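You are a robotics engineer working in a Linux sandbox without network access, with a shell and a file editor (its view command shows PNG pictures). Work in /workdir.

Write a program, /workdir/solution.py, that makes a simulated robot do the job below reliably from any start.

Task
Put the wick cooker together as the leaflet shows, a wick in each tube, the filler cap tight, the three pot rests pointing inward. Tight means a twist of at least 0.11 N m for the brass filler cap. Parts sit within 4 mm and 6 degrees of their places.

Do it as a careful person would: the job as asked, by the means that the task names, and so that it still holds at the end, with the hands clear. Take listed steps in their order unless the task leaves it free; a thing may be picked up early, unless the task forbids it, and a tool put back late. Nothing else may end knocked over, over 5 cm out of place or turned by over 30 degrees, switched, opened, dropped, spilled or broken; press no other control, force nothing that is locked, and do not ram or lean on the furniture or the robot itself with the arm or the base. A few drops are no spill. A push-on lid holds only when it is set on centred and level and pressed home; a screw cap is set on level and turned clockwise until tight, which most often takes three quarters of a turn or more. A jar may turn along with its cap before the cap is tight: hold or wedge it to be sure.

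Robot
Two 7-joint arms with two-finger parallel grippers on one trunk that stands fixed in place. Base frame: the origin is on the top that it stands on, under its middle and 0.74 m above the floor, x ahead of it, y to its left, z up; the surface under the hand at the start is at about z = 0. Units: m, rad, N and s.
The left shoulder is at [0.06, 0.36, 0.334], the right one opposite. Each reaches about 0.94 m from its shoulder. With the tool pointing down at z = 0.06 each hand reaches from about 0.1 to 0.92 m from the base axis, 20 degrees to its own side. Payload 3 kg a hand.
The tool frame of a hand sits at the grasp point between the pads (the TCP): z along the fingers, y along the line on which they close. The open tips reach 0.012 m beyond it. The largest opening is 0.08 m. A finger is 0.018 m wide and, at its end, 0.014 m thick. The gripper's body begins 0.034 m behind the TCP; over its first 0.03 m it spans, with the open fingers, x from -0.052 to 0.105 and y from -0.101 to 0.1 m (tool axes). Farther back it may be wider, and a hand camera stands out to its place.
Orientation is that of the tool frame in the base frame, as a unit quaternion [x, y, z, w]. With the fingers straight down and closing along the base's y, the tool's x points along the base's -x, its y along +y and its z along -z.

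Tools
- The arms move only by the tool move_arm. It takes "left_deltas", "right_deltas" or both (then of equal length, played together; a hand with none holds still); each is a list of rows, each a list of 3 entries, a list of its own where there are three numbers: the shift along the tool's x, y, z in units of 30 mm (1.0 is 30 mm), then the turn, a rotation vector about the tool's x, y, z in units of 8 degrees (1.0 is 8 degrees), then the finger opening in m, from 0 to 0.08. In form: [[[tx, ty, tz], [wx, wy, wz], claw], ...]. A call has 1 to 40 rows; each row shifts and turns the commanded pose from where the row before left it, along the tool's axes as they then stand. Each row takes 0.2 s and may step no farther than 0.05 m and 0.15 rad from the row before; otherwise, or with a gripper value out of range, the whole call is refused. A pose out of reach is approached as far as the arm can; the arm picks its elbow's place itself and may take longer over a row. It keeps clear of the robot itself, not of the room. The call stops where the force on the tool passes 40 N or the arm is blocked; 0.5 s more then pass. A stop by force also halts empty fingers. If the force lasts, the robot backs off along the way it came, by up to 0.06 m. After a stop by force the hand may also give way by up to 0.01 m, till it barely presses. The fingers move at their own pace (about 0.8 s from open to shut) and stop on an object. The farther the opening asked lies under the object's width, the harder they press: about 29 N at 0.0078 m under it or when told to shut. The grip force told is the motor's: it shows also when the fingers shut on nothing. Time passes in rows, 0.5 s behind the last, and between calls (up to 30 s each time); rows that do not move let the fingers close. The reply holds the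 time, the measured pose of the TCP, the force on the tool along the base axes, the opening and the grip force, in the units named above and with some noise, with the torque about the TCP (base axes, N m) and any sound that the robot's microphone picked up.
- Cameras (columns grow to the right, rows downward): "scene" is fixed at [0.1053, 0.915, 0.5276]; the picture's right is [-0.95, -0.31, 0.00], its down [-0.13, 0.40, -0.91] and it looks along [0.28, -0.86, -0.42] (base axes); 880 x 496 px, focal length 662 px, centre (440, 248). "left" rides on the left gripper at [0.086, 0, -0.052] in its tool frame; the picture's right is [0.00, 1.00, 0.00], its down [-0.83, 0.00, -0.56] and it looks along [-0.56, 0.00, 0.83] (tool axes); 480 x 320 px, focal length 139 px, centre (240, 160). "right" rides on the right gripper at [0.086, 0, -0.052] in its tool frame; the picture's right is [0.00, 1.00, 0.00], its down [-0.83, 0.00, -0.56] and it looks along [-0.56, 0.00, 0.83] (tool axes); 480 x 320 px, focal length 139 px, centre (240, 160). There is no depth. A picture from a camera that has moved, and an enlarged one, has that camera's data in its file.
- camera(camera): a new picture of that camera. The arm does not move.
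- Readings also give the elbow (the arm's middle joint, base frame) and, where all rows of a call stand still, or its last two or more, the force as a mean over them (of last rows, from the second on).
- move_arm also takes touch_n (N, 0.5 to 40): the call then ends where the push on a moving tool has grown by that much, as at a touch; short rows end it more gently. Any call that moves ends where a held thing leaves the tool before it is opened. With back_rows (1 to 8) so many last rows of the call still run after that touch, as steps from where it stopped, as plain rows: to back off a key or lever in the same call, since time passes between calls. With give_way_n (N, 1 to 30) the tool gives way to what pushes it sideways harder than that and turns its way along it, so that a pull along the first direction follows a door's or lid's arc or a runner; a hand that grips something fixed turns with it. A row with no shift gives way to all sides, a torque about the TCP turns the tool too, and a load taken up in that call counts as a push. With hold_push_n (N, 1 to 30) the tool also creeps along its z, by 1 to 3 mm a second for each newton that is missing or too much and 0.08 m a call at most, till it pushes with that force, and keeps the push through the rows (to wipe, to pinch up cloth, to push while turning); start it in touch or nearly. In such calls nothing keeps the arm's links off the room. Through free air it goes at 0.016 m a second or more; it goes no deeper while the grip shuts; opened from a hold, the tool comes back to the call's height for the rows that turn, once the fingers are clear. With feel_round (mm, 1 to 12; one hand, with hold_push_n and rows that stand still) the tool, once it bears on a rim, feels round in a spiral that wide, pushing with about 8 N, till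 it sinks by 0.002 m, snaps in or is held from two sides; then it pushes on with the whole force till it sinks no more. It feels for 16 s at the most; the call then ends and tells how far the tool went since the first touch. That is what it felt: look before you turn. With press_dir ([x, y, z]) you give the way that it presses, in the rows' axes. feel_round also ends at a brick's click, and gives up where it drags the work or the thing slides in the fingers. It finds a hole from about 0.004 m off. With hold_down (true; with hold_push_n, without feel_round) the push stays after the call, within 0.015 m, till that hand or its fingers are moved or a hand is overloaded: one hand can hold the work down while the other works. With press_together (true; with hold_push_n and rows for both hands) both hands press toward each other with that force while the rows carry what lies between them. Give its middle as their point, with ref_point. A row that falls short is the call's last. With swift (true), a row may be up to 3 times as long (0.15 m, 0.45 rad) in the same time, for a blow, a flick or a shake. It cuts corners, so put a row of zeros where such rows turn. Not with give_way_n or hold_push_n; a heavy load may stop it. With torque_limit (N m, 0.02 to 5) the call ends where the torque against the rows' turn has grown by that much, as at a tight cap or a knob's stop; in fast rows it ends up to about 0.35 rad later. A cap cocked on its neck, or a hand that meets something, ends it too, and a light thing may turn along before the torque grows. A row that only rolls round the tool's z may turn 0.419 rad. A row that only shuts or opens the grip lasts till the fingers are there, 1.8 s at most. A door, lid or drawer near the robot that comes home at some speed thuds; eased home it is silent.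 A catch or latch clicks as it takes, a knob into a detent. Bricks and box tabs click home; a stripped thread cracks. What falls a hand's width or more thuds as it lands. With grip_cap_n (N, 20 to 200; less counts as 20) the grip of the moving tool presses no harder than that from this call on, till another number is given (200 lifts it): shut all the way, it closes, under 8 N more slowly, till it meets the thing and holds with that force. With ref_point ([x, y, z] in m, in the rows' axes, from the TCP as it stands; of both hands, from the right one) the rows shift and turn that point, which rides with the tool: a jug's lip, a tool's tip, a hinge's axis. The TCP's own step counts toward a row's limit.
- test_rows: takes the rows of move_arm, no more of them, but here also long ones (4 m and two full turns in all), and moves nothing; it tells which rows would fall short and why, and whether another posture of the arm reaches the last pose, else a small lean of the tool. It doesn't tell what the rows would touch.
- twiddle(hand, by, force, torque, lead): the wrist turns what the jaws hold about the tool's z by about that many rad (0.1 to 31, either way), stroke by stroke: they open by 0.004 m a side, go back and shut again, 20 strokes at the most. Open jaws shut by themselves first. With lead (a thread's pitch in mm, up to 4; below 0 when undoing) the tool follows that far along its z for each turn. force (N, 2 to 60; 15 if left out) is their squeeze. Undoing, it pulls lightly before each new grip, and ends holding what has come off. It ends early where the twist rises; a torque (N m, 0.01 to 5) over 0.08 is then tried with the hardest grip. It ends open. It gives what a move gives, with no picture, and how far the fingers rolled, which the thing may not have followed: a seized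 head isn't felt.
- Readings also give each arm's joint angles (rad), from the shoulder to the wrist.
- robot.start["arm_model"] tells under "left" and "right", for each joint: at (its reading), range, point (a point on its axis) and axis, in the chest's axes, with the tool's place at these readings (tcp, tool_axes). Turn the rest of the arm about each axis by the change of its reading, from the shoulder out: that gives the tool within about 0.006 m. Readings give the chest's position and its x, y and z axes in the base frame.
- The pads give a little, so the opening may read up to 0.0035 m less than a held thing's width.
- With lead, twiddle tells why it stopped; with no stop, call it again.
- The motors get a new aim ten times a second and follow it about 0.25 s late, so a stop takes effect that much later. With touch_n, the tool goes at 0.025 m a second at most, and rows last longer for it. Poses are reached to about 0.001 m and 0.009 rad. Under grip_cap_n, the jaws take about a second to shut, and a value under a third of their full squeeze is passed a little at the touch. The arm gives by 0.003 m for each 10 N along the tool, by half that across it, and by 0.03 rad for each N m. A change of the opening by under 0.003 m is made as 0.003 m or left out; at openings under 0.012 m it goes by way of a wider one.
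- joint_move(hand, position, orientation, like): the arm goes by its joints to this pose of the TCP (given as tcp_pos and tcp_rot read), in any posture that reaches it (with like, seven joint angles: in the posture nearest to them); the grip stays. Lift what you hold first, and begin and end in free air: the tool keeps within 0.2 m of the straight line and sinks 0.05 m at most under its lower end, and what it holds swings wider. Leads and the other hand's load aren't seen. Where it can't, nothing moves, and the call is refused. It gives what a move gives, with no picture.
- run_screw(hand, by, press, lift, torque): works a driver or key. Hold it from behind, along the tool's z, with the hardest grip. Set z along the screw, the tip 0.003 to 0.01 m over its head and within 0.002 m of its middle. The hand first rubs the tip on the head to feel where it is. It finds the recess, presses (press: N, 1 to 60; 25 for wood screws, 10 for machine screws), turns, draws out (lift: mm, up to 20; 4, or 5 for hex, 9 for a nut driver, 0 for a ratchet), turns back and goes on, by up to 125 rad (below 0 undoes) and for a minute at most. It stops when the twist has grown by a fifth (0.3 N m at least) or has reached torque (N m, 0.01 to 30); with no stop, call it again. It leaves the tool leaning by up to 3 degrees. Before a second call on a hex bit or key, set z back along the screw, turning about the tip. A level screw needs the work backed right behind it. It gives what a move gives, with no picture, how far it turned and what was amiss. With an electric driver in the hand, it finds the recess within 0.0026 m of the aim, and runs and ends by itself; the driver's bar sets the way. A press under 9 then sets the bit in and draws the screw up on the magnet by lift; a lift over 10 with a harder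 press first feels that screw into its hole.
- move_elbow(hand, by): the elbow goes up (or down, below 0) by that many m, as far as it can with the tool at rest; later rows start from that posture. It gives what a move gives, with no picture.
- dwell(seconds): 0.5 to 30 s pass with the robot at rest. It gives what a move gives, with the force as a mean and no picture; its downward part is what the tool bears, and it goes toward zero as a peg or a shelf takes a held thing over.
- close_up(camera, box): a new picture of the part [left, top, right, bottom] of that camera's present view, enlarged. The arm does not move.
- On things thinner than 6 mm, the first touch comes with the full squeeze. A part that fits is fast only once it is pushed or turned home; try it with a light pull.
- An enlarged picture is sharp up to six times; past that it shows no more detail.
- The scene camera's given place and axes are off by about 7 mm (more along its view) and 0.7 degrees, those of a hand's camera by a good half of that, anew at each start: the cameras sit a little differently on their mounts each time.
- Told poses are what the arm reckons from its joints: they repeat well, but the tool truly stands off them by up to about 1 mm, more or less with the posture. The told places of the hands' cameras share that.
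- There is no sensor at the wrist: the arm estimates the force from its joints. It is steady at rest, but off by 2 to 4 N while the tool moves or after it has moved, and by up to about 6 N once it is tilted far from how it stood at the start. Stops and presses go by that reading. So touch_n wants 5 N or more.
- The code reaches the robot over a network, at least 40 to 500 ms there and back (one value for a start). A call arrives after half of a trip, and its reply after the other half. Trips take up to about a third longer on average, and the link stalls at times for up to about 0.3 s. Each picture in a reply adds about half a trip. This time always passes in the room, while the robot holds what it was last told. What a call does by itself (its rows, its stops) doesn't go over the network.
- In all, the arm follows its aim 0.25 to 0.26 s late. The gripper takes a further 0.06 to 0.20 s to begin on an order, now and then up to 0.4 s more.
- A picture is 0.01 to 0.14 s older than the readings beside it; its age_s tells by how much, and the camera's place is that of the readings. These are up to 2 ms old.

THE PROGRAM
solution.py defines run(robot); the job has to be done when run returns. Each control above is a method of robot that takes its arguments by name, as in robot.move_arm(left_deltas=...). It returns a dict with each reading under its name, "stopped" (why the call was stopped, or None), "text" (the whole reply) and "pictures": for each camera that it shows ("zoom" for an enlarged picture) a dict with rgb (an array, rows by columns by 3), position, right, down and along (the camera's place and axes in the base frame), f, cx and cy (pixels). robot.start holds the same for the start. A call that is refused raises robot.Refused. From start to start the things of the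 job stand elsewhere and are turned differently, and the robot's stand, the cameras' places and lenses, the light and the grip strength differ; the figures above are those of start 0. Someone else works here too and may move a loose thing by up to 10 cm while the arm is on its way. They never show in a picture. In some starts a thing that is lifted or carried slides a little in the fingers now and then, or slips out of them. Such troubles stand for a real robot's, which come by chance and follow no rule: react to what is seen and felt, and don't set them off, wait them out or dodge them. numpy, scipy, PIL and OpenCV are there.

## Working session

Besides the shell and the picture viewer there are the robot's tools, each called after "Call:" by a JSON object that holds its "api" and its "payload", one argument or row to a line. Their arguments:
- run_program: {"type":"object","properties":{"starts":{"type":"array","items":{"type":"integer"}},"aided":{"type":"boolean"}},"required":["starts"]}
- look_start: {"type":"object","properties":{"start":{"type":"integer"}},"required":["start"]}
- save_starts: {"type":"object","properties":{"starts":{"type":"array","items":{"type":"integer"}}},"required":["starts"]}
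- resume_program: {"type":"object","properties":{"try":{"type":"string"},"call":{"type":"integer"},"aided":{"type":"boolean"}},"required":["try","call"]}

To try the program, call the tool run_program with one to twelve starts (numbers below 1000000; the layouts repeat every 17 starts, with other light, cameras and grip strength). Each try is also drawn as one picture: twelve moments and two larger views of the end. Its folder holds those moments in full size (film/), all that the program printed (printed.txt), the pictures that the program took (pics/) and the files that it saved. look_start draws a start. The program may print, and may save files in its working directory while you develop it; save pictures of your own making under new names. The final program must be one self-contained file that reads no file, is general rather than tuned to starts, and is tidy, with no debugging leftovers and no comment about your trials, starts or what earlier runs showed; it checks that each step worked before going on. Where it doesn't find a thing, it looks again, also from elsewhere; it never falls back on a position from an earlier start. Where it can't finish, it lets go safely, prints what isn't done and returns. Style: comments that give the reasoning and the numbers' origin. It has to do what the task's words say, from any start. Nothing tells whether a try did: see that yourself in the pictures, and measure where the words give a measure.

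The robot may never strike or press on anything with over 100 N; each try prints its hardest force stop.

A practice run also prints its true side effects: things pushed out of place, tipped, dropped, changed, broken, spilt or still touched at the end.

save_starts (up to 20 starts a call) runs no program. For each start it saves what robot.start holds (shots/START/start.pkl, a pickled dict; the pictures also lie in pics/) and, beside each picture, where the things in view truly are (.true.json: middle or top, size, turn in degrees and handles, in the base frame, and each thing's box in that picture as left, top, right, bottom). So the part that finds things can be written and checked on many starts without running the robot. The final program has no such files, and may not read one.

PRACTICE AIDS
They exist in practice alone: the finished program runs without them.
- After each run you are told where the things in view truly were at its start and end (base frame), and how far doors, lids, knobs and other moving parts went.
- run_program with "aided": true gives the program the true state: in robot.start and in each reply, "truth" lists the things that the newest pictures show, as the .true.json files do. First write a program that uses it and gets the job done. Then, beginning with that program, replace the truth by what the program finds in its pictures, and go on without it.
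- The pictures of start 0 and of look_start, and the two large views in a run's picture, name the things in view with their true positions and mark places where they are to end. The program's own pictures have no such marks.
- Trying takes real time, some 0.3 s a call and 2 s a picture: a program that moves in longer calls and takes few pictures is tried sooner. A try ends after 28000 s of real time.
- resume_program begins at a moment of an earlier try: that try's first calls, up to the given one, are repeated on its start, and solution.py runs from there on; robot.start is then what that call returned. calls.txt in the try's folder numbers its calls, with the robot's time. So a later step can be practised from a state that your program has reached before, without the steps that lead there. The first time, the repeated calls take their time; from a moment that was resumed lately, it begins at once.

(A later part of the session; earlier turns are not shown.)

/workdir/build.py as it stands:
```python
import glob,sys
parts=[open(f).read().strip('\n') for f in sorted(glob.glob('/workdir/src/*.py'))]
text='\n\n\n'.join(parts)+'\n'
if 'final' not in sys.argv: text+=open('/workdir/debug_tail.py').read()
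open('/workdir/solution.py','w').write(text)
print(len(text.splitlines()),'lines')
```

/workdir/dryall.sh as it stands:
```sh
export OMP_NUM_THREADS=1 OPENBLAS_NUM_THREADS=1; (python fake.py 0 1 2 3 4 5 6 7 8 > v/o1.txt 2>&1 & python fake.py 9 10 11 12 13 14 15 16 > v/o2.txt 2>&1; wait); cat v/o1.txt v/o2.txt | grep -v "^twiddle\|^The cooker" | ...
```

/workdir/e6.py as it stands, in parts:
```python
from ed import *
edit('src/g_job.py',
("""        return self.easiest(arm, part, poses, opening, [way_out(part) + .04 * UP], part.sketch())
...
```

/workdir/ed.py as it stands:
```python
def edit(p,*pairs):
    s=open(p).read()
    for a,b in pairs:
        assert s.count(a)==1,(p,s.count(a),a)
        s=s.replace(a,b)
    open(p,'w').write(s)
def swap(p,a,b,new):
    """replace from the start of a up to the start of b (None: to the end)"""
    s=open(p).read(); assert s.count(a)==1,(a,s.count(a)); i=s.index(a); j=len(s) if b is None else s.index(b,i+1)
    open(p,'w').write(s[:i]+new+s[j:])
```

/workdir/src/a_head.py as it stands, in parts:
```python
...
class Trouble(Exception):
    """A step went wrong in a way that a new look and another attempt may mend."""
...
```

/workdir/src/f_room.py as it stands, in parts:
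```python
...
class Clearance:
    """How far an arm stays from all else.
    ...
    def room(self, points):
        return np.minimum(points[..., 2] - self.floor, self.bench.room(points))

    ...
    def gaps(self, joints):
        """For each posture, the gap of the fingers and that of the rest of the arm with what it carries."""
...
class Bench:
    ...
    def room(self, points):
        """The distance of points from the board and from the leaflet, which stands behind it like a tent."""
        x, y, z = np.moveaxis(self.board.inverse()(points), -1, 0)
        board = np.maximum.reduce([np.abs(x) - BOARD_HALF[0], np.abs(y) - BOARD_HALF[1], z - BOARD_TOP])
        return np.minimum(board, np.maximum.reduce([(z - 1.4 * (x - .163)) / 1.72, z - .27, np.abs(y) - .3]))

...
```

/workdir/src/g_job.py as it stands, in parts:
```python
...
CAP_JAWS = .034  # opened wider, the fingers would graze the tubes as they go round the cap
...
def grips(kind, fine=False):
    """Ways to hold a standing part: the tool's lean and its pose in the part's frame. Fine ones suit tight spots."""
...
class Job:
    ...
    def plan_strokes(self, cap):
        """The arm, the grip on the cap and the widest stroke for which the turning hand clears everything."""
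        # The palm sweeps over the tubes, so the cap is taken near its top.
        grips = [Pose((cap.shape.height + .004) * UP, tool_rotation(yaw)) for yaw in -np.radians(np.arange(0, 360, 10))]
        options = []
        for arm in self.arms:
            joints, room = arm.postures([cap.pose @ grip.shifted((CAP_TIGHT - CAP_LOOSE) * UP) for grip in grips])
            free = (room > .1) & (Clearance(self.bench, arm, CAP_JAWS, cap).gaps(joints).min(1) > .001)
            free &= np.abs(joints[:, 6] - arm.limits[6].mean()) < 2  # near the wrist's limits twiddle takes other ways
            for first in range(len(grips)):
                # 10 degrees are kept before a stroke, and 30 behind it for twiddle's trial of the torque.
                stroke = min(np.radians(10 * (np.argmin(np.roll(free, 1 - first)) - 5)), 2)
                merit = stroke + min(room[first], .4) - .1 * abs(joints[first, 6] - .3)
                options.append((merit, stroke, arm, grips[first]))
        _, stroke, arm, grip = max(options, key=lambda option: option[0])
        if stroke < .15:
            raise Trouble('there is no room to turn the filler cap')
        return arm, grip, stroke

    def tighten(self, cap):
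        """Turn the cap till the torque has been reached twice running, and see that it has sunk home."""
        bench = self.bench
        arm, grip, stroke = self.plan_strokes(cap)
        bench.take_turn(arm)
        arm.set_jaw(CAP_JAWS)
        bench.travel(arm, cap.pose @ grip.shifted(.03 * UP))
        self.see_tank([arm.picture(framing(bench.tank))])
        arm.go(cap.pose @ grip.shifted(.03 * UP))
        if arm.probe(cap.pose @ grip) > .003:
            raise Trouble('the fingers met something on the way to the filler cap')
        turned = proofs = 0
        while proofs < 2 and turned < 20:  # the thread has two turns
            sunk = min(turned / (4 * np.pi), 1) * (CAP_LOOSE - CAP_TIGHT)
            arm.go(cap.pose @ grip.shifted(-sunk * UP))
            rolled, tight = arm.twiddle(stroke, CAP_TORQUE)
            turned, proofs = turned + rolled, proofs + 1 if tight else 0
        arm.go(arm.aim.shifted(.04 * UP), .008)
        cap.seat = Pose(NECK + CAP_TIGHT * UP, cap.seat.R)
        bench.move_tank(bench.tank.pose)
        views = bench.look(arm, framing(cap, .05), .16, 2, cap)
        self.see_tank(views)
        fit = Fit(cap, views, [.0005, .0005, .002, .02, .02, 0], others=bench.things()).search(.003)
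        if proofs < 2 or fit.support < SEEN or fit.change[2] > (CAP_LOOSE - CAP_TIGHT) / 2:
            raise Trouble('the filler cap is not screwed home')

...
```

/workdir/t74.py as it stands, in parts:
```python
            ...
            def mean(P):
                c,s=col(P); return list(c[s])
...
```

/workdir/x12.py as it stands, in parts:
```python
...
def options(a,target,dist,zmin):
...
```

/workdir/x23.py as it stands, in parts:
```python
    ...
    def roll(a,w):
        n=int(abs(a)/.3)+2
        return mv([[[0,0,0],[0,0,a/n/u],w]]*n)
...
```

```bash
cd /workdir; python - <<'E'
from ed import edit
edit('src/g_job.py',
("""            free = (room > .1) & (Clearance(self.bench, arm, CAP_JAWS, cap).gaps(joints).min(1) > .001)
""","""            # Where a finger's back points at the tubes, their gap is no wider than the hand's error of 2 mm.
            free = (room > .1) & (Clearance(self.bench, arm, CAP_JAWS, cap).gaps(joints).min(1) > .0025)
"""))
E
awk 'length>120' src/*.py; python build.py final; time sh dryall.sh | cut -c1-170
```

```text
2029 lines
0 ca:r12 tw:r0.9 wi:l0 wi:l12 wi:l0 wi:l12 wi:l0 wi:l0 na:r12 wi:r0 sh:l0 sp:l0 re:r0 re:r0 re:l0 calls 280 pics 142 56s
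1 ca:r0 tw:l0.9 wi:l0 wi:l12 wi:l0 wi:l0 wi:l0 wi:l0 na:r12 wi:l24 sh:l0 sp:l0 re:r0 re:r0 re:r0 calls 277 pics 143 54s
2 ca:r0 tw:l1.0 wi:l0 wi:l0 wi:l0 wi:l0 wi:l0 wi:l0 na:r0 wi:l0 sh:l0 sp:l12 re:r0 re:r0 re:l0 calls 292 pics 144 55s
3 ca:r0 tw:l0.9 wi:l0 wi:l12 wi:l0 wi:l0 wi:l0 wi:l0 na:r40 wi:r24 sh:l0 sp:l12 re:r0 re:r0 re:l0 calls 285 pics 143 58s
4 ca:l0 tw:l0.9 wi:l0 wi:l12 wi:l0 wi:l0 wi:l0 wi:l0 na:l24 wi:r12 sh:l0 sp:l12 re:r0 re:r0 re:l0 calls 278 pics 143 52s
5 ca:r24 tw:l1.4 wi:l0 wi:l12 wi:l0 wi:l0 wi:l0 wi:l0 na:r12 wi:r0 sh:l0 sp:l0 re:r0 re:r0 re:r0 calls 280 pics 143 52s
6 ca:r0 tw:l0.9 wi:l0 wi:l12 wi:l0 wi:l0 wi:l0 wi:l0 na:r24 wi:r40 sh:l0 sp:l0 re:r0 re:r0 re:l0 calls 285 pics 143 66s
7 ca:r12 tw:r0.9 wi:l0 wi:l12 wi:l0 wi:l12 wi:l0 wi:l0 na:r0 wi:r0 sh:l0 sp:l24 re:r12 re:r0 re:r0 calls 280 pics 143 47s
8 ca:r24 tw:l0.9 wi:l0 wi:l12 wi:l0 wi:l0 wi:l0 wi:l0 na:r0 wi:r0 sh:l0 sp:l12 re:r0 re:r0 re:l0 calls 286 pics 143 52s
9 ca:r12 tw:l0.7 wi:l0 wi:l12 wi:l0 wi:l0 wi:l0 wi:l0 na:r0 wi:r0 sh:l0 sp:l0 re:r0 re:l0 re:r0 calls 284 pics 143 51s
10 ca:r12 tw:l0.9 wi:l0 wi:l12 wi:l0 wi:l0 wi:l0 wi:l0 na:r24 wi:l24 sh:l0 sp:l24 re:r0 re:r0 re:l0 calls 287 pics 143 53s
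11 ca:r0 tw:l0.7 wi:l0 wi:l0 wi:l0 wi:l0 wi:l0 wi:l0 na:r24 wi:r0 sh:l0 sp:r0 re:r0 re:l0 re:r0 calls 361 pics 177 53s
12 ca:l0 tw:l0.5 wi:l12 wi:r24 wi:l0 wi:l12 wi:l0 wi:l12 na:l48 wi:r0 sh:l0 sp:l0 re:r0 re:l0 re:r0 calls 301 pics 141 53s
13 ca:r12 tw:l0.9 wi:l0 wi:l12 wi:l0 wi:l0 wi:l0 wi:l0 na:r12 wi:l24 sh:l0 sp:l12 re:r0 re:r0 re:l0 calls 283 pics 143 54s
14 ca:r0 tw:l1.4 wi:l0 wi:l12 wi:l0 wi:l0 wi:l0 wi:l0 na:r36 wi:r0 sh:l0 sp:l0 re:r0 re:r0 re:r0 calls 280 pics 143 51s
15 ca:r36 tw:l1.0 wi:l0 wi:l12 wi:r24 wi:l24 wi:r24 wi:r36 na:r0 wi:l24 sh:l0 sp:r12 re:r12 re:r0 re:r0 calls 308 pics 141 48s
16 ca:l12 tw:l1.2 wi:l0 wi:l12 wi:l0 wi:l0 wi:l0 wi:l0 na:r0 wi:l24 sh:l0 sp:r0 re:r0 re:r0 re:r0 calls 272 pics 143 51s
real	8m12.595s
user	14m49.007s
sys	0m0.460s
```

```bash
cd /workdir; python - <<'E'
from ed import swap
swap('src/g_job.py',"            # Where a finger's back points at the tubes","    def tighten(self, cap):",
"""            gaps = Clearance(self.bench, arm, CAP_JAWS, cap).gaps(joints).min(1)
            # Near the wrist's limits twiddle takes other ways than the one checked here.
            usable = (room > .1) & (np.abs(joints[:, 6] - arm.limits[6].mean()) < 2)
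            # A gap under the hand's own error of 2 mm, as between a finger's back and a tube, is a last resort.
            for (margin, worth), first in product(((.0025, 1), (.001, .15)), range(len(grips))):
                free = np.roll(usable & (gaps > margin), 1 - first)
                # 10 degrees are kept before a stroke, and 30 behind it for twiddle's trial of the torque.
                stroke = min(np.radians(10 * (np.argmin(free) - 5)), 2)
                merit = worth * stroke + min(room[first], .4) - .1 * abs(joints[first, 6] - .3)
                if stroke > 0:
                    options.append((merit, arm, grips[first], stroke))
        if not options:
            raise Trouble('there is no room to turn the filler cap')
        return max(options, key=lambda option: option[0])[1:]

""")
E
awk 'length>120' src/*.py; python build.py final; export OMP_NUM_THREADS=1; (python fake.py 12 | tail -1 | cut -c1-170) & (python fake.py 9 | tail -1| cut -c1-170); wait; rm -rf src_bak12; cp -r src src_bak12
```

```text
2031 lines
9 ca:r12 tw:l0.7 wi:l0 wi:l12 wi:l0 wi:l0 wi:l0 wi:l0 na:r0 wi:r0 sh:l0 sp:l0 re:r0 re:l0 re:r0 calls 284 pics 143 47s
12 ca:l0 tw:l0.5 wi:l12 wi:r24 wi:l0 wi:l12 wi:l0 wi:l12 na:l48 wi:r0 sh:l0 sp:l0 re:r0 re:l0 re:r0 calls 301 pics 141 49s
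```

Call:
{"api": "run_program", "payload": {
  "starts": [53,54,55,56,57,58,59,60,61,62,63,64]
}}

```text
start 53: the program ran to its end; ended at 1162 s after 501 calls; force stops 0; side effects: none; picture: runs/066_start53/film.png
truly, at the start (base frame, m): green fuel tank middle [0.362, -0.032, 0.062], turned -90.0 degrees; cotton wick middle [0.252, -0.202, 0.041], turned -90.0 degrees; cotton wick middle [0.252, -0.25, 0.041], turned -90.0 degrees; cotton wick middle [0.252, -0.298, 0.041], turned -90.0 degrees; cotton wick middle [0.302, -0.202, 0.041], turned -90.0 degrees; cotton wick middle [0.302, -0.25, 0.041], turned -90.0 degrees; cotton wick middle [0.302, -0.298, 0.041], turned -90.0 degrees; narrow burner sleeve middle [0.309, 0.22, 0.051], turned -38.0 degrees; wide burner sleeve middle [0.166, 0.082, 0.047], turned 161.0 degrees; wind shield middle [0.432, 0.178, 0.054], turned -90.0 degrees; flame spreader middle [0.259, -0.357, 0.021], turned -131.0 degrees; iron pot rest middle [0.439, -0.197, 0.072], turned 0.0 degrees; iron pot rest middle [0.439, -0.247, 0.072], turned 0.0 degrees; iron pot rest middle [0.439, -0.297, 0.072], turned 0.0 degrees; brass filler cap middle [0.464, -0.364, 0.016], turned 166.0 degrees; leaflet middle [0.622, -0.032, 0.133], turned -90.0 degrees
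truly, at the end (base frame, m): green fuel tank middle [0.362, -0.032, 0.062], turned -90.0 degrees; cotton wick middle [0.362, -0.07, 0.106], turned -165.0 degrees; cotton wick middle [0.395, -0.013, 0.106], turned -15.0 degrees; cotton wick middle [0.329, -0.013, 0.106], turned -31.0 degrees; cotton wick middle [0.329, -0.051, 0.106], turned 135.0 degrees; cotton wick middle [0.394, -0.05, 0.106], turned -16.0 degrees; cotton wick middle [0.361, 0.006, 0.106], turned -90.0 degrees; narrow burner sleeve middle [0.362, -0.031, 0.116], turned -143.0 degrees; wide burner sleeve middle [0.36, -0.03, 0.116], turned 117.0 degrees; wind shield middle [0.362, -0.033, 0.109], turned -90.0 degrees; flame spreader middle [0.362, -0.031, 0.163], turned -144.0 degrees; iron pot rest middle [0.328, -0.09, 0.127], turned -120.0 degrees; iron pot rest middle [0.429, -0.031, 0.127], turned 0.0 degrees; iron pot rest middle [0.328, 0.026, 0.127], turned 120.0 degrees; brass filler cap middle [0.275, -0.032, 0.074], turned 91.0 degrees
Trying again: a part slipped out of the left hand.
The cooker is put together.

start 54: the program ran to its end; ended at 876 s after 484 calls; force stops 0; side effects: none; picture: runs/066_start54/film.png
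truly, at the start (base frame, m): green fuel tank middle [0.362, 0.018, 0.062], turned -90.0 degrees; cotton wick middle [0.252, -0.152, 0.041], turned -90.0 degrees; cotton wick middle [0.252, -0.2, 0.041], turned -90.0 degrees; cotton wick middle [0.252, -0.248, 0.041], turned -90.0 degrees; cotton wick middle [0.302, -0.152, 0.041], turned -90.0 degrees; cotton wick middle [0.302, -0.2, 0.041], turned -90.0 degrees; cotton wick middle [0.302, -0.248, 0.041], turned -90.0 degrees; narrow burner sleeve middle [0.203, 0.379, 0.047], turned 148.0 degrees; wide burner sleeve middle [0.144, 0.202, 0.043], turned -3.0 degrees; wind shield middle [0.38, 0.293, 0.054], turned -79.0 degrees; flame spreader middle [0.291, -0.339, 0.021], turned 121.0 degrees; iron pot rest middle [0.438, -0.147, 0.072], turned 0.0 degrees; iron pot rest middle [0.439, -0.197, 0.072], turned 0.0 degrees; iron pot rest middle [0.439, -0.247, 0.072], turned 0.0 degrees; brass filler cap middle [0.459, -0.325, 0.016], turned 38.0 degrees; leaflet middle [0.635, -0.013, 0.133], turned -89.0 degrees
truly, at the end (base frame, m): green fuel tank middle [0.361, 0.017, 0.062], turned -89.0 degrees; cotton wick middle [0.361, -0.021, 0.106], turned -59.0 degrees; cotton wick middle [0.393, 0.037, 0.106], turned -103.0 degrees; cotton wick middle [0.328, 0.036, 0.106], turned -53.0 degrees; cotton wick middle [0.325, 0.017, 0.104], turned 117.0 degrees; cotton wick middle [0.394, -0.001, 0.106], turned -179.0 degrees; cotton wick middle [0.361, 0.055, 0.106], turned -88.0 degrees; narrow burner sleeve middle [0.362, 0.017, 0.116], turned 132.0 degrees; wide burner sleeve middle [0.359, 0.017, 0.116], turned 58.0 degrees; wind shield middle [0.362, 0.016, 0.109], turned -109.0 degrees; flame spreader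 middle [0.362, 0.016, 0.163], turned -14.0 degrees; iron pot rest middle [0.328, -0.041, 0.127], turned -119.0 degrees; iron pot rest middle [0.428, 0.018, 0.127], turned 1.0 degrees; iron pot rest middle [0.327, 0.074, 0.127], turned 120.0 degrees; brass filler cap middle [0.274, 0.016, 0.074], turned 133.0 degrees
Trying again: the wick did not go into its seat.
The cooker is put together.

start 55: the program ran to its end; ended at 813 s after 455 calls; force stops 0; side effects: none; picture: runs/066_start55/film.png
truly, at the start (base frame, m): green fuel tank middle [0.362, 0.018, 0.062], turned -90.0 degrees; cotton wick middle [0.252, -0.152, 0.041], turned -90.0 degrees; cotton wick middle [0.252, -0.2, 0.041], turned -90.0 degrees; cotton wick middle [0.252, -0.248, 0.041], turned -90.0 degrees; cotton wick middle [0.302, -0.152, 0.041], turned -90.0 degrees; cotton wick middle [0.302, -0.2, 0.041], turned -90.0 degrees; cotton wick middle [0.302, -0.248, 0.041], turned -90.0 degrees; narrow burner sleeve middle [0.304, 0.39, 0.049], turned -100.0 degrees; wide burner sleeve middle [0.184, 0.265, 0.048], turned 6.0 degrees; wind shield middle [0.432, 0.228, 0.054], turned -90.0 degrees; flame spreader middle [0.281, -0.334, 0.021], turned -1.0 degrees; iron pot rest middle [0.438, -0.147, 0.072], turned 0.0 degrees; iron pot rest middle [0.438, -0.197, 0.072], turned 0.0 degrees; iron pot rest middle [0.438, -0.247, 0.072], turned 0.0 degrees; brass filler cap middle [0.361, -0.303, 0.016], turned -117.0 degrees; leaflet middle [0.633, 0.014, 0.133], turned -90.0 degrees
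truly, at the end (base frame, m): green fuel tank middle [0.362, 0.018, 0.062], turned -90.0 degrees; cotton wick middle [0.361, -0.019, 0.106], turned -75.0 degrees; cotton wick middle [0.396, 0.037, 0.106], turned 135.0 degrees; cotton wick middle [0.329, 0.038, 0.106], turned -105.0 degrees; cotton wick middle [0.33, -0.001, 0.106], turned 135.0 degrees; cotton wick middle [0.395, 0.0, 0.106], turned 180.0 degrees; cotton wick middle [0.361, 0.056, 0.106], turned -30.0 degrees; narrow burner sleeve middle [0.362, 0.017, 0.116], turned -175.0 degrees; wide burner sleeve middle [0.362, 0.018, 0.116], turned 64.0 degrees; wind shield middle [0.362, 0.019, 0.109], turned -90.0 degrees; flame spreader middle [0.362, 0.018, 0.163], turned -122.0 degrees; iron pot rest middle [0.328, -0.04, 0.127], turned -120.0 degrees; iron pot rest middle [0.428, 0.018, 0.127], turned 0.0 degrees; iron pot rest middle [0.329, 0.076, 0.127], turned 120.0 degrees; brass filler cap middle [0.275, 0.019, 0.074], turned 153.0 degrees
The cooker is put together.

start 56: the program ran to its end; ended at 926 s after 499 calls; force stops 0; side effects: none; picture: runs/066_start56/film.png
truly, at the start (base frame, m): green fuel tank middle [0.353, 0.009, 0.062], turned -22.0 degrees; cotton wick middle [0.252, -0.152, 0.041], turned -90.0 degrees; cotton wick middle [0.252, -0.2, 0.041], turned -90.0 degrees; cotton wick middle [0.252, -0.248, 0.041], turned -90.0 degrees; cotton wick middle [0.302, -0.152, 0.041], turned -90.0 degrees; cotton wick middle [0.302, -0.2, 0.041], turned -90.0 degrees; cotton wick middle [0.302, -0.248, 0.041], turned -90.0 degrees; narrow burner sleeve middle [0.244, 0.348, 0.051], turned 10.0 degrees; wide burner sleeve middle [0.272, 0.213,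 0.051], turned -90.0 degrees; wind shield middle [0.443, 0.261, 0.054], turned -177.0 degrees; flame spreader middle [0.3, -0.313, 0.021], turned 144.0 degrees; iron pot rest middle [0.438, -0.147, 0.072], turned 0.0 degrees; iron pot rest middle [0.438, -0.197, 0.072], turned 0.0 degrees; iron pot rest middle [0.438, -0.247, 0.072], turned 0.0 degrees; brass filler cap middle [0.522, -0.31, 0.013], turned 160.0 degrees; leaflet middle [0.629, 0.044, 0.133], turned -89.0 degrees
truly, at the end (base frame, m): green fuel tank middle [0.353, 0.009, 0.062], turned -22.0 degrees; cotton wick middle [0.388, -0.005, 0.106], turned -127.0 degrees; cotton wick middle [0.347, 0.047, 0.106], turned -38.0 degrees; cotton wick middle [0.322, -0.014, 0.106], turned 37.0 degrees; cotton wick middle [0.358, -0.028, 0.106], turned -112.0 degrees; cotton wick middle [0.382, 0.033, 0.106], turned -56.0 degrees; cotton wick middle [0.318, 0.024, 0.106], turned -8.0 degrees; narrow burner sleeve middle [0.352, 0.008, 0.116], turned 92.0 degrees; wide burner sleeve middle [0.352, 0.009, 0.116], turned -123.0 degrees; wind shield middle [0.353, 0.009, 0.109], turned -169.0 degrees; flame spreader middle [0.353, 0.009, 0.163], turned 16.0 degrees; iron pot rest middle [0.394, -0.043, 0.127], turned -53.0 degrees; iron pot rest middle [0.377, 0.071, 0.127], turned 68.0 degrees; iron pot rest middle [0.287, 0.0, 0.127], turned -172.0 degrees; brass filler cap middle [0.32, -0.072, 0.074], turned -101.0 degrees
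Trying again: the wide sleeve did not go into its seat.
Trying again: the seat of the wide sleeve cannot be reached with this grip.
Trying again: the wide sleeve needs another grip.
The cooker is put together.

start 57: the program ran to its end; ended at 871 s after 457 calls; force stops 0; side effects: none; picture: runs/066_start57/film.png
truly, at the start (base frame, m): green fuel tank middle [0.362, 0.018, 0.062], turned -90.0 degrees; cotton wick middle [0.252, -0.152, 0.041], turned -90.0 degrees; cotton wick middle [0.252, -0.2, 0.041], turned -90.0 degrees; cotton wick middle [0.252, -0.248, 0.041], turned -90.0 degrees; cotton wick middle [0.302, -0.152, 0.041], turned -90.0 degrees; cotton wick middle [0.302, -0.2, 0.041], turned -90.0 degrees; cotton wick middle [0.302, -0.248, 0.041], turned -90.0 degrees; narrow burner sleeve middle [0.218, 0.314, 0.051], turned 25.0 degrees; wide burner sleeve middle [0.069, 0.141, 0.043], turned -4.0 degrees; wind shield middle [0.414, 0.319, 0.054], turned 41.0 degrees; flame spreader middle [0.342, -0.304, 0.021], turned -90.0 degrees; iron pot rest middle [0.438, -0.147, 0.072], turned 0.0 degrees; iron pot rest middle [0.439, -0.197, 0.072], turned 0.0 degrees; iron pot rest middle [0.439, -0.247, 0.072], turned 0.0 degrees; brass filler cap middle [0.45, -0.336, 0.016], turned -32.0 degrees; leaflet middle [0.627, 0.013, 0.133], turned -89.0 degrees
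truly, at the end (base frame, m): green fuel tank middle [0.362, 0.018, 0.062], turned -90.0 degrees; cotton wick middle [0.362, -0.02, 0.106], turned -60.0 degrees; cotton wick middle [0.395, 0.037, 0.106], turned 75.0 degrees; cotton wick middle [0.33, 0.037, 0.106], turned -165.0 degrees; cotton wick middle [0.329, -0.001, 0.106], turned -105.0 degrees; cotton wick middle [0.395, 0.0, 0.106], turned -180.0 degrees; cotton wick middle [0.361, 0.056, 0.106], turned -30.0 degrees; narrow burner sleeve middle [0.363, 0.017, 0.116], turned 85.0 degrees; wide burner sleeve middle [0.36, 0.017, 0.116], turned 86.0 degrees; wind shield middle [0.363, 0.017, 0.109], turned -19.0 degrees; flame spreader middle [0.362, 0.018, 0.163], turned 135.0 degrees; iron pot rest middle [0.328, -0.04, 0.127], turned -120.0 degrees; iron pot rest middle [0.428, 0.018, 0.127], turned 0.0 degrees; iron pot rest middle [0.328, 0.075, 0.127], turned 120.0 degrees; brass filler cap middle [0.275, 0.018, 0.074], turned 59.0 degrees
The cooker is put together.

start 58: the program ran to its end; ended at 885 s after 486 calls; force stops 0; side effects: none; picture: runs/066_start58/film.png
truly, at the start (base frame, m): green fuel tank middle [0.372, 0.009, 0.062], turned 102.0 degrees; cotton wick middle [0.243, -0.15, 0.041], turned -89.0 degrees; cotton wick middle [0.244, -0.198, 0.041], turned -89.0 degrees; cotton wick middle [0.244, -0.246, 0.041], turned -89.0 degrees; cotton wick middle [0.293, -0.149, 0.041], turned -89.0 degrees; cotton wick middle [0.294, -0.197, 0.041], turned -89.0 degrees; cotton wick middle [0.294, -0.245, 0.041], turned -89.0 degrees; narrow burner sleeve middle [0.305, 0.336, 0.051], turned 153.0 degrees; wide burner sleeve middle [0.18, 0.219, 0.049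], turned 67.0 degrees; wind shield middle [0.426, 0.303, 0.054], turned 94.0 degrees; flame spreader middle [0.288, -0.348, 0.019], turned 10.0 degrees; iron pot rest middle [0.43, -0.143, 0.072], turned 1.0 degrees; iron pot rest middle [0.43, -0.193, 0.072], turned 1.0 degrees; iron pot rest middle [0.431, -0.243, 0.072], turned 1.0 degrees; brass filler cap middle [0.478, -0.275, 0.016], turned 179.0 degrees; leaflet middle [0.625, 0.109, 0.133], turned -89.0 degrees
truly, at the end (base frame, m): green fuel tank middle [0.372, 0.008, 0.062], turned 101.0 degrees; cotton wick middle [0.364, 0.046, 0.106], turned -137.0 degrees; cotton wick middle [0.343, -0.016, 0.106], turned -48.0 degrees; cotton wick middle [0.409, -0.004, 0.106], turned -78.0 degrees; cotton wick middle [0.4, 0.033, 0.106], turned -94.0 degrees; cotton wick middle [0.335, 0.021, 0.106], turned -108.0 degrees; cotton wick middle [0.38, -0.028, 0.106], turned -124.0 degrees; narrow burner sleeve middle [0.374, 0.007, 0.116], turned 73.0 degrees; wide burner sleeve middle [0.372, 0.008, 0.116], turned 48.0 degrees; wind shield middle [0.373, 0.008, 0.109], turned 93.0 degrees; flame spreader middle [0.374, 0.007, 0.163], turned -75.0 degrees; iron pot rest middle [0.395, 0.071, 0.127], turned 71.0 degrees; iron pot rest middle [0.307, -0.005, 0.127], turned -169.0 degrees; iron pot rest middle [0.416, -0.042, 0.127], turned -49.0 degrees; brass filler cap middle [0.457, 0.026, 0.074], turned -169.0 degrees
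Trying again: a part slipped out of the right hand.
The cooker is put together.

start 59: the program ran to its end; ended at 828 s after 457 calls; force stops 0; side effects: none; picture: runs/066_start59/film.png
truly, at the start (base frame, m): green fuel tank middle [0.362, 0.018, 0.062], turned -90.0 degrees; cotton wick middle [0.252, -0.152, 0.041], turned -90.0 degrees; cotton wick middle [0.252, -0.2, 0.041], turned -90.0 degrees; cotton wick middle [0.252, -0.248, 0.041], turned -90.0 degrees; cotton wick middle [0.302, -0.152, 0.041], turned -90.0 degrees; cotton wick middle [0.302, -0.2, 0.041], turned -90.0 degrees; cotton wick middle [0.302, -0.248, 0.041], turned -90.0 degrees; narrow burner sleeve middle [0.325, 0.364, 0.051], turned 81.0 degrees; wide burner sleeve middle [0.226, 0.201, 0.051], turned -170.0 degrees; wind shield middle [0.432, 0.228, 0.054], turned -90.0 degrees; flame spreader middle [0.266, -0.335, 0.021], turned -110.0 degrees; iron pot rest middle [0.438, -0.147, 0.072], turned 0.0 degrees; iron pot rest middle [0.439, -0.197, 0.072], turned 0.0 degrees; iron pot rest middle [0.439, -0.247, 0.072], turned 0.0 degrees; brass filler cap middle [0.479, -0.282, 0.016], turned 122.0 degrees; leaflet middle [0.622, 0.018, 0.133], turned -90.0 degrees
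truly, at the end (base frame, m): green fuel tank middle [0.362, 0.018, 0.062], turned -90.0 degrees; cotton wick middle [0.362, -0.02, 0.106], turned -75.0 degrees; cotton wick middle [0.395, 0.036, 0.106], turned 75.0 degrees; cotton wick middle [0.329, 0.037, 0.106], turned -30.0 degrees; cotton wick middle [0.329, -0.001, 0.106], turned 135.0 degrees; cotton wick middle [0.395, -0.001, 0.106], turned 119.0 degrees; cotton wick middle [0.363, 0.056, 0.106], turned -135.0 degrees; narrow burner sleeve middle [0.361, 0.017, 0.116], turned 142.0 degrees; wide burner sleeve middle [0.362, 0.017, 0.116], turned -169.0 degrees; wind shield middle [0.362, 0.017, 0.109], turned -90.0 degrees; flame spreader middle [0.362, 0.018, 0.163], turned 160.0 degrees; iron pot rest middle [0.329, -0.04, 0.127], turned -120.0 degrees; iron pot rest middle [0.429, 0.018, 0.127], turned 0.0 degrees; iron pot rest middle [0.328, 0.075, 0.127], turned 120.0 degrees; brass filler cap middle [0.275, 0.018, 0.074], turned -41.0 degrees
The cooker is put together.

start 60: the program ran to its end; ended at 926 s after 487 calls; force stops 0; side effects: none; picture: runs/066_start60/film.png
truly, at the start (base frame, m): green fuel tank middle [0.359, 0.0, 0.062], turned 8.0 degrees; cotton wick middle [0.252, -0.152, 0.041], turned -90.0 degrees; cotton wick middle [0.252, -0.2, 0.041], turned -90.0 degrees; cotton wick middle [0.252, -0.248, 0.041], turned -90.0 degrees; cotton wick middle [0.302, -0.152, 0.041], turned -90.0 degrees; cotton wick middle [0.302, -0.2, 0.041], turned -90.0 degrees; cotton wick middle [0.302, -0.248, 0.041], turned -90.0 degrees; narrow burner sleeve middle [0.303, 0.321, 0.051], turned 61.0 degrees; wide burner sleeve middle [0.224, 0.303, 0.051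], turned -174.0 degrees; wind shield middle [0.432, 0.228, 0.054], turned -90.0 degrees; flame spreader middle [0.306, -0.311, 0.021], turned -139.0 degrees; iron pot rest middle [0.439, -0.147, 0.072], turned 0.0 degrees; iron pot rest middle [0.439, -0.197, 0.072], turned 0.0 degrees; iron pot rest middle [0.439, -0.247, 0.072], turned 0.0 degrees; brass filler cap middle [0.484, -0.311, 0.016], turned 29.0 degrees; leaflet middle [0.635, 0.022, 0.133], turned -90.0 degrees
truly, at the end (base frame, m): green fuel tank middle [0.359, 0.0, 0.062], turned 8.0 degrees; cotton wick middle [0.397, 0.006, 0.106], turned -82.0 degrees; cotton wick middle [0.337, 0.03, 0.106], turned -128.0 degrees; cotton wick middle [0.345, -0.035, 0.106], turned 172.0 degrees; cotton wick middle [0.383, -0.03, 0.106], turned -97.0 degrees; cotton wick middle [0.374, 0.035, 0.106], turned -142.0 degrees; cotton wick middle [0.322, -0.004, 0.106], turned -127.0 degrees; narrow burner sleeve middle [0.358, -0.001, 0.116], turned -82.0 degrees; wide burner sleeve middle [0.359, 0.0, 0.116], turned -18.0 degrees; wind shield middle [0.358, 0.0, 0.109], turned -98.0 degrees; flame spreader middle [0.359, 0.0, 0.163], turned 92.0 degrees; iron pot rest middle [0.421, -0.025, 0.127], turned -23.0 degrees; iron pot rest middle [0.351, 0.066, 0.127], turned 98.0 degrees; iron pot rest middle [0.307, -0.04, 0.127], turned -142.0 degrees; brass filler cap middle [0.371, -0.086, 0.074], turned 53.0 degrees
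The cooker is put together.

start 61: the program ran to its end; ended at 957 s after 470 calls; force stops 0; side effects: none; picture: runs/066_start61/film.png
truly, at the start (base frame, m): green fuel tank middle [0.362, 0.018, 0.062], turned -90.0 degrees; cotton wick middle [0.252, -0.152, 0.041], turned -90.0 degrees; cotton wick middle [0.252, -0.2, 0.041], turned -90.0 degrees; cotton wick middle [0.252, -0.248, 0.041], turned -90.0 degrees; cotton wick middle [0.302, -0.152, 0.041], turned -90.0 degrees; cotton wick middle [0.302, -0.2, 0.041], turned -90.0 degrees; cotton wick middle [0.302, -0.248, 0.041], turned -90.0 degrees; narrow burner sleeve middle [0.232, 0.338, 0.051], turned -7.0 degrees; wide burner sleeve middle [0.095, 0.124, 0.043], turned -91.0 degrees; wind shield middle [0.413, 0.272, 0.054], turned -113.0 degrees; flame spreader middle [0.262, -0.354, 0.018], turned -107.0 degrees; iron pot rest middle [0.438, -0.147, 0.072], turned 0.0 degrees; iron pot rest middle [0.439, -0.197, 0.072], turned 0.0 degrees; iron pot rest middle [0.439, -0.247, 0.072], turned 0.0 degrees; brass filler cap middle [0.515, -0.338, 0.013], turned 168.0 degrees; leaflet middle [0.633, 0.055, 0.133], turned -90.0 degrees
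truly, at the end (base frame, m): green fuel tank middle [0.361, 0.018, 0.062], turned -90.0 degrees; cotton wick middle [0.361, -0.02, 0.106], turned -74.0 degrees; cotton wick middle [0.394, 0.037, 0.106], turned -15.0 degrees; cotton wick middle [0.328, 0.037, 0.106], turned -45.0 degrees; cotton wick middle [0.328, -0.001, 0.106], turned -105.0 degrees; cotton wick middle [0.394, -0.001, 0.106], turned -179.0 degrees; cotton wick middle [0.361, 0.056, 0.106], turned -105.0 degrees; narrow burner sleeve middle [0.361, 0.018, 0.116], turned 69.0 degrees; wide burner sleeve middle [0.361, 0.018, 0.116], turned -121.0 degrees; wind shield middle [0.361, 0.019, 0.109], turned -128.0 degrees; flame spreader middle [0.361, 0.018, 0.163], turned -47.0 degrees; iron pot rest middle [0.328, -0.04, 0.127], turned -120.0 degrees; iron pot rest middle [0.428, 0.018, 0.127], turned 0.0 degrees; iron pot rest middle [0.327, 0.075, 0.127], turned 120.0 degrees; brass filler cap middle [0.274, 0.018, 0.074], turned 168.0 degrees
The cooker is put together.

start 62: the program ran to its end; ended at 866 s after 477 calls; force stops 0; side effects: none; picture: runs/066_start62/film.png
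truly, at the start (base frame, m): green fuel tank middle [0.368, -0.002, 0.062], turned 8.0 degrees; cotton wick middle [0.252, -0.152, 0.041], turned -90.0 degrees; cotton wick middle [0.252, -0.2, 0.041], turned -90.0 degrees; cotton wick middle [0.252, -0.248, 0.041], turned -90.0 degrees; cotton wick middle [0.302, -0.152, 0.041], turned -90.0 degrees; cotton wick middle [0.302, -0.2, 0.041], turned -90.0 degrees; cotton wick middle [0.302, -0.248, 0.041], turned -90.0 degrees; narrow burner sleeve middle [0.238, 0.364, 0.051], turned 87.0 degrees; wide burner sleeve middle [0.272, 0.213, 0.051], turned -90.0 degrees; wind shield middle [0.419, 0.324, 0.054], turned -92.0 degrees; flame spreader middle [0.497, -0.309, 0.021], turned 16.0 degrees; iron pot rest middle [0.438, -0.147, 0.072], turned 0.0 degrees; iron pot rest middle [0.439, -0.197, 0.072], turned 0.0 degrees; iron pot rest middle [0.439, -0.247, 0.072], turned 0.0 degrees; brass filler cap middle [0.414, -0.314, 0.016], turned 14.0 degrees; blue napkin middle [0.461, -0.438, 0.018], its own corners [[0.342, -0.411, 0.001], [0.454, -0.382, 0.001], [0.538, -0.38, 0.001], [0.454, -0.553, 0.001]], 26% lying open
truly, at the end (base frame, m): green fuel tank middle [0.368, -0.002, 0.062], turned 8.0 degrees; cotton wick middle [0.405, 0.004, 0.106], turned -83.0 degrees; cotton wick middle [0.345, 0.028, 0.106], turned 53.0 degrees; cotton wick middle [0.354, -0.036, 0.106], turned -68.0 degrees; cotton wick middle [0.391, -0.031, 0.106], turned -38.0 degrees; cotton wick middle [0.382, 0.033, 0.106], turned -157.0 degrees; cotton wick middle [0.331, -0.007, 0.106], turned -114.0 degrees; narrow burner sleeve middle [0.367, -0.002, 0.116], turned 140.0 degrees; wide burner sleeve middle [0.368, -0.002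, 0.116], turned -52.0 degrees; wind shield middle [0.367, -0.002, 0.109], turned -132.0 degrees; flame spreader middle [0.367, -0.001, 0.163], turned -171.0 degrees; iron pot rest middle [0.431, -0.027, 0.127], turned -22.0 degrees; iron pot rest middle [0.358, 0.064, 0.127], turned 98.0 degrees; iron pot rest middle [0.316, -0.042, 0.127], turned -142.0 degrees; brass filler cap middle [0.381, -0.088, 0.074], turned 170.0 degrees
The cooker is put together.

start 63: the program ran to its end; ended at 1008 s after 492 calls; force stops 0; side effects: none; picture: runs/066_start63/film.png
truly, at the start (base frame, m): green fuel tank middle [0.285, 0.003, 0.062], turned -3.0 degrees; cotton wick middle [0.198, -0.246, 0.041], turned -89.0 degrees; cotton wick middle [0.248, -0.245, 0.041], turned -89.0 degrees; narrow burner sleeve middle [0.194, 0.398, 0.048], turned 92.0 degrees; wide burner sleeve middle [0.178, 0.254, 0.051], turned 15.0 degrees; wind shield middle [0.368, 0.234, 0.054], turned -89.0 degrees; flame spreader middle [0.289, -0.3, 0.021], turned -89.0 degrees; iron pot rest middle [0.382, -0.141, 0.072], turned 1.0 degrees; iron pot rest middle [0.383, -0.191, 0.072], turned 1.0 degrees; iron pot rest middle [0.384, -0.241, 0.072], turned 1.0 degrees; brass filler cap middle [0.393, -0.322, 0.016], turned 9.0 degrees; leaflet middle [0.574, -0.016, 0.133], turned -89.0 degrees; blue napkin middle [0.411, -0.438, 0.018], its own corners [[0.292, -0.411, 0.001], [0.404, -0.382, 0.001], [0.488, -0.38, 0.001], [0.404, -0.553, 0.001]], 26% lying open; blue work board middle [0.302, 0.023, 0.018], turned -89.0 degrees
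truly, at the end (base frame, m): green fuel tank middle [0.285, 0.003, 0.062], turned -3.0 degrees; cotton wick middle [0.322, 0.001, 0.106], turned -122.0 degrees; cotton wick middle [0.268, 0.037, 0.106], turned -108.0 degrees; cotton wick middle [0.303, -0.031, 0.106], turned -77.0 degrees; cotton wick middle [0.305, 0.035, 0.106], turned 42.0 degrees; cotton wick middle [0.247, 0.006, 0.106], turned -48.0 degrees; narrow burner sleeve middle [0.285, 0.003, 0.116], turned -16.0 degrees; wide burner sleeve middle [0.285, 0.003, 0.116], turned 27.0 degrees; wind shield middle [0.286, 0.003, 0.109], turned -108.0 degrees; flame spreader middle [0.285, 0.004, 0.163], turned -47.0 degrees; iron pot rest middle [0.341, -0.033, 0.127], turned -33.0 degrees; iron pot rest middle [0.289, 0.07, 0.127], turned 87.0 degrees; iron pot rest middle [0.225, -0.027, 0.127], turned -153.0 degrees; brass filler cap middle [0.28, -0.084, 0.074], turned 38.0 degrees
The cooker is put together.

start 64: the program ran to its end; ended at 885 s after 480 calls; force stops 0; side effects: none; picture: runs/066_start64/film.png
truly, at the start (base frame, m): green fuel tank middle [0.362, 0.018, 0.062], turned -90.0 degrees; cotton wick middle [0.252, -0.152, 0.041], turned -90.0 degrees; cotton wick middle [0.252, -0.2, 0.041], turned -90.0 degrees; cotton wick middle [0.252, -0.248, 0.041], turned -90.0 degrees; cotton wick middle [0.302, -0.152, 0.041], turned -90.0 degrees; cotton wick middle [0.302, -0.2, 0.041], turned -90.0 degrees; cotton wick middle [0.302, -0.248, 0.041], turned -90.0 degrees; narrow burner sleeve middle [0.256, 0.366, 0.051], turned 71.0 degrees; wide burner sleeve middle [0.129, 0.132, 0.043], turned -102.0 degrees; wind shield middle [0.432, 0.228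, 0.054], turned -90.0 degrees; flame spreader middle [0.282, -0.334, 0.021], turned -5.0 degrees; iron pot rest middle [0.438, -0.147, 0.072], turned 0.0 degrees; iron pot rest middle [0.439, -0.197, 0.072], turned 0.0 degrees; iron pot rest middle [0.439, -0.247, 0.072], turned 0.0 degrees; brass filler cap middle [0.482, -0.314, 0.016], turned 99.0 degrees; leaflet middle [0.63, 0.012, 0.133], turned -88.0 degrees
truly, at the end (base frame, m): green fuel tank middle [0.362, 0.018, 0.062], turned -90.0 degrees; cotton wick middle [0.362, -0.02, 0.106], turned -59.0 degrees; cotton wick middle [0.394, 0.037, 0.106], turned -45.0 degrees; cotton wick middle [0.33, 0.037, 0.106], turned -105.0 degrees; cotton wick middle [0.33, -0.001, 0.106], turned 135.0 degrees; cotton wick middle [0.395, -0.001, 0.106], turned -149.0 degrees; cotton wick middle [0.362, 0.056, 0.106], turned 150.0 degrees; narrow burner sleeve middle [0.362, 0.017, 0.116], turned 115.0 degrees; wide burner sleeve middle [0.362, 0.018, 0.116], turned -72.0 degrees; wind shield middle [0.363, 0.017, 0.109], turned -90.0 degrees; flame spreader middle [0.363, 0.018, 0.163], turned -139.0 degrees; iron pot rest middle [0.328, -0.04, 0.127], turned -120.0 degrees; iron pot rest middle [0.429, 0.017, 0.127], turned 0.0 degrees; iron pot rest middle [0.329, 0.076, 0.127], turned 120.0 degrees; brass filler cap middle [0.275, 0.018, 0.074], turned 24.0 degrees
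The cooker is put together.
```

```bash
cd /workdir && ls && cat runs/066_start54/printed.txt | head -60 && wc -l src/*.py
```

```text
__pycache__
ba1.py
build.py
corr0L.npy
corr0R.npy
data.py
debug_tail.py
dev.py
dryall.sh
e1.py
e2.py
e3.py
e4.py
e5.py
e6.py
ed.py
fake.py
fv.py
geo.py
lg.py
lg2.py
m1.py
m2.py
m3.py
m4.py
mont.py
old_arm.py
ov.py
pics
pv.py
replay.py
runs
shots
solution.py
src
src_bak1
src_bak10
src_bak11
src_bak12
src_bak2
src_bak3
src_bak4
src_bak5
src_bak6
src_bak7
src_bak8_lengthwise
src_bak9
start0
t1.py
t10.py
t11.py
t12.py
t13.py
t14.py
t15.py
t16.py
t17.py
t18.py
t19.py
t2.py
t20.py
t21.py
t22.py
t23.py
t24.py
t25.py
t26.py
t27.py
t28.py
t29.py
t3.py
t30.py
t31.py
t32.py
t4.py
t40.py
t41.py
t42.py
t43.py
t44.py
t45.py
t46.py
t5.py
t50.py
t51.py
t52.py
t53.py
t54.py
t55.py
t56.py
t57.py
t58.py
t6.py
t60.py
t61.py
t62.py
t63.py
t64.py
t65.py
t66.py
t67.py
t7.py
t70.py
t71.py
t72.py
t73.py
t74.py
t75.py
t76.py
t77.py
t78.py
t8.py
t80.py
t81.py
t82.py
t83.py
t85.py
t86.py
t9.py
truth_all.txt
v
x10.py
x12.py
x14.py
x15.py
x20.py
x21.py
x22.py
x23.py
x30.py
x31.py
x32.py
x40.py
x41.py
x70.py
x72.py
x80.py
x82.py
x83.py
x84.py
x90.py
x91.py
xb.py
xb.sh
xd.py
xhead.py
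xlib.py
xr.sh
xstate.py
Trying again: the wick did not go into its seat.
The cooker is put together.
   105 src/a_head.py
   206 src/b_arm.py
   170 src/c_parts.py
   210 src/d_see.py
   256 src/e_find.py
   254 src/f_room.py
   818 src/g_job.py
  2019 total
```

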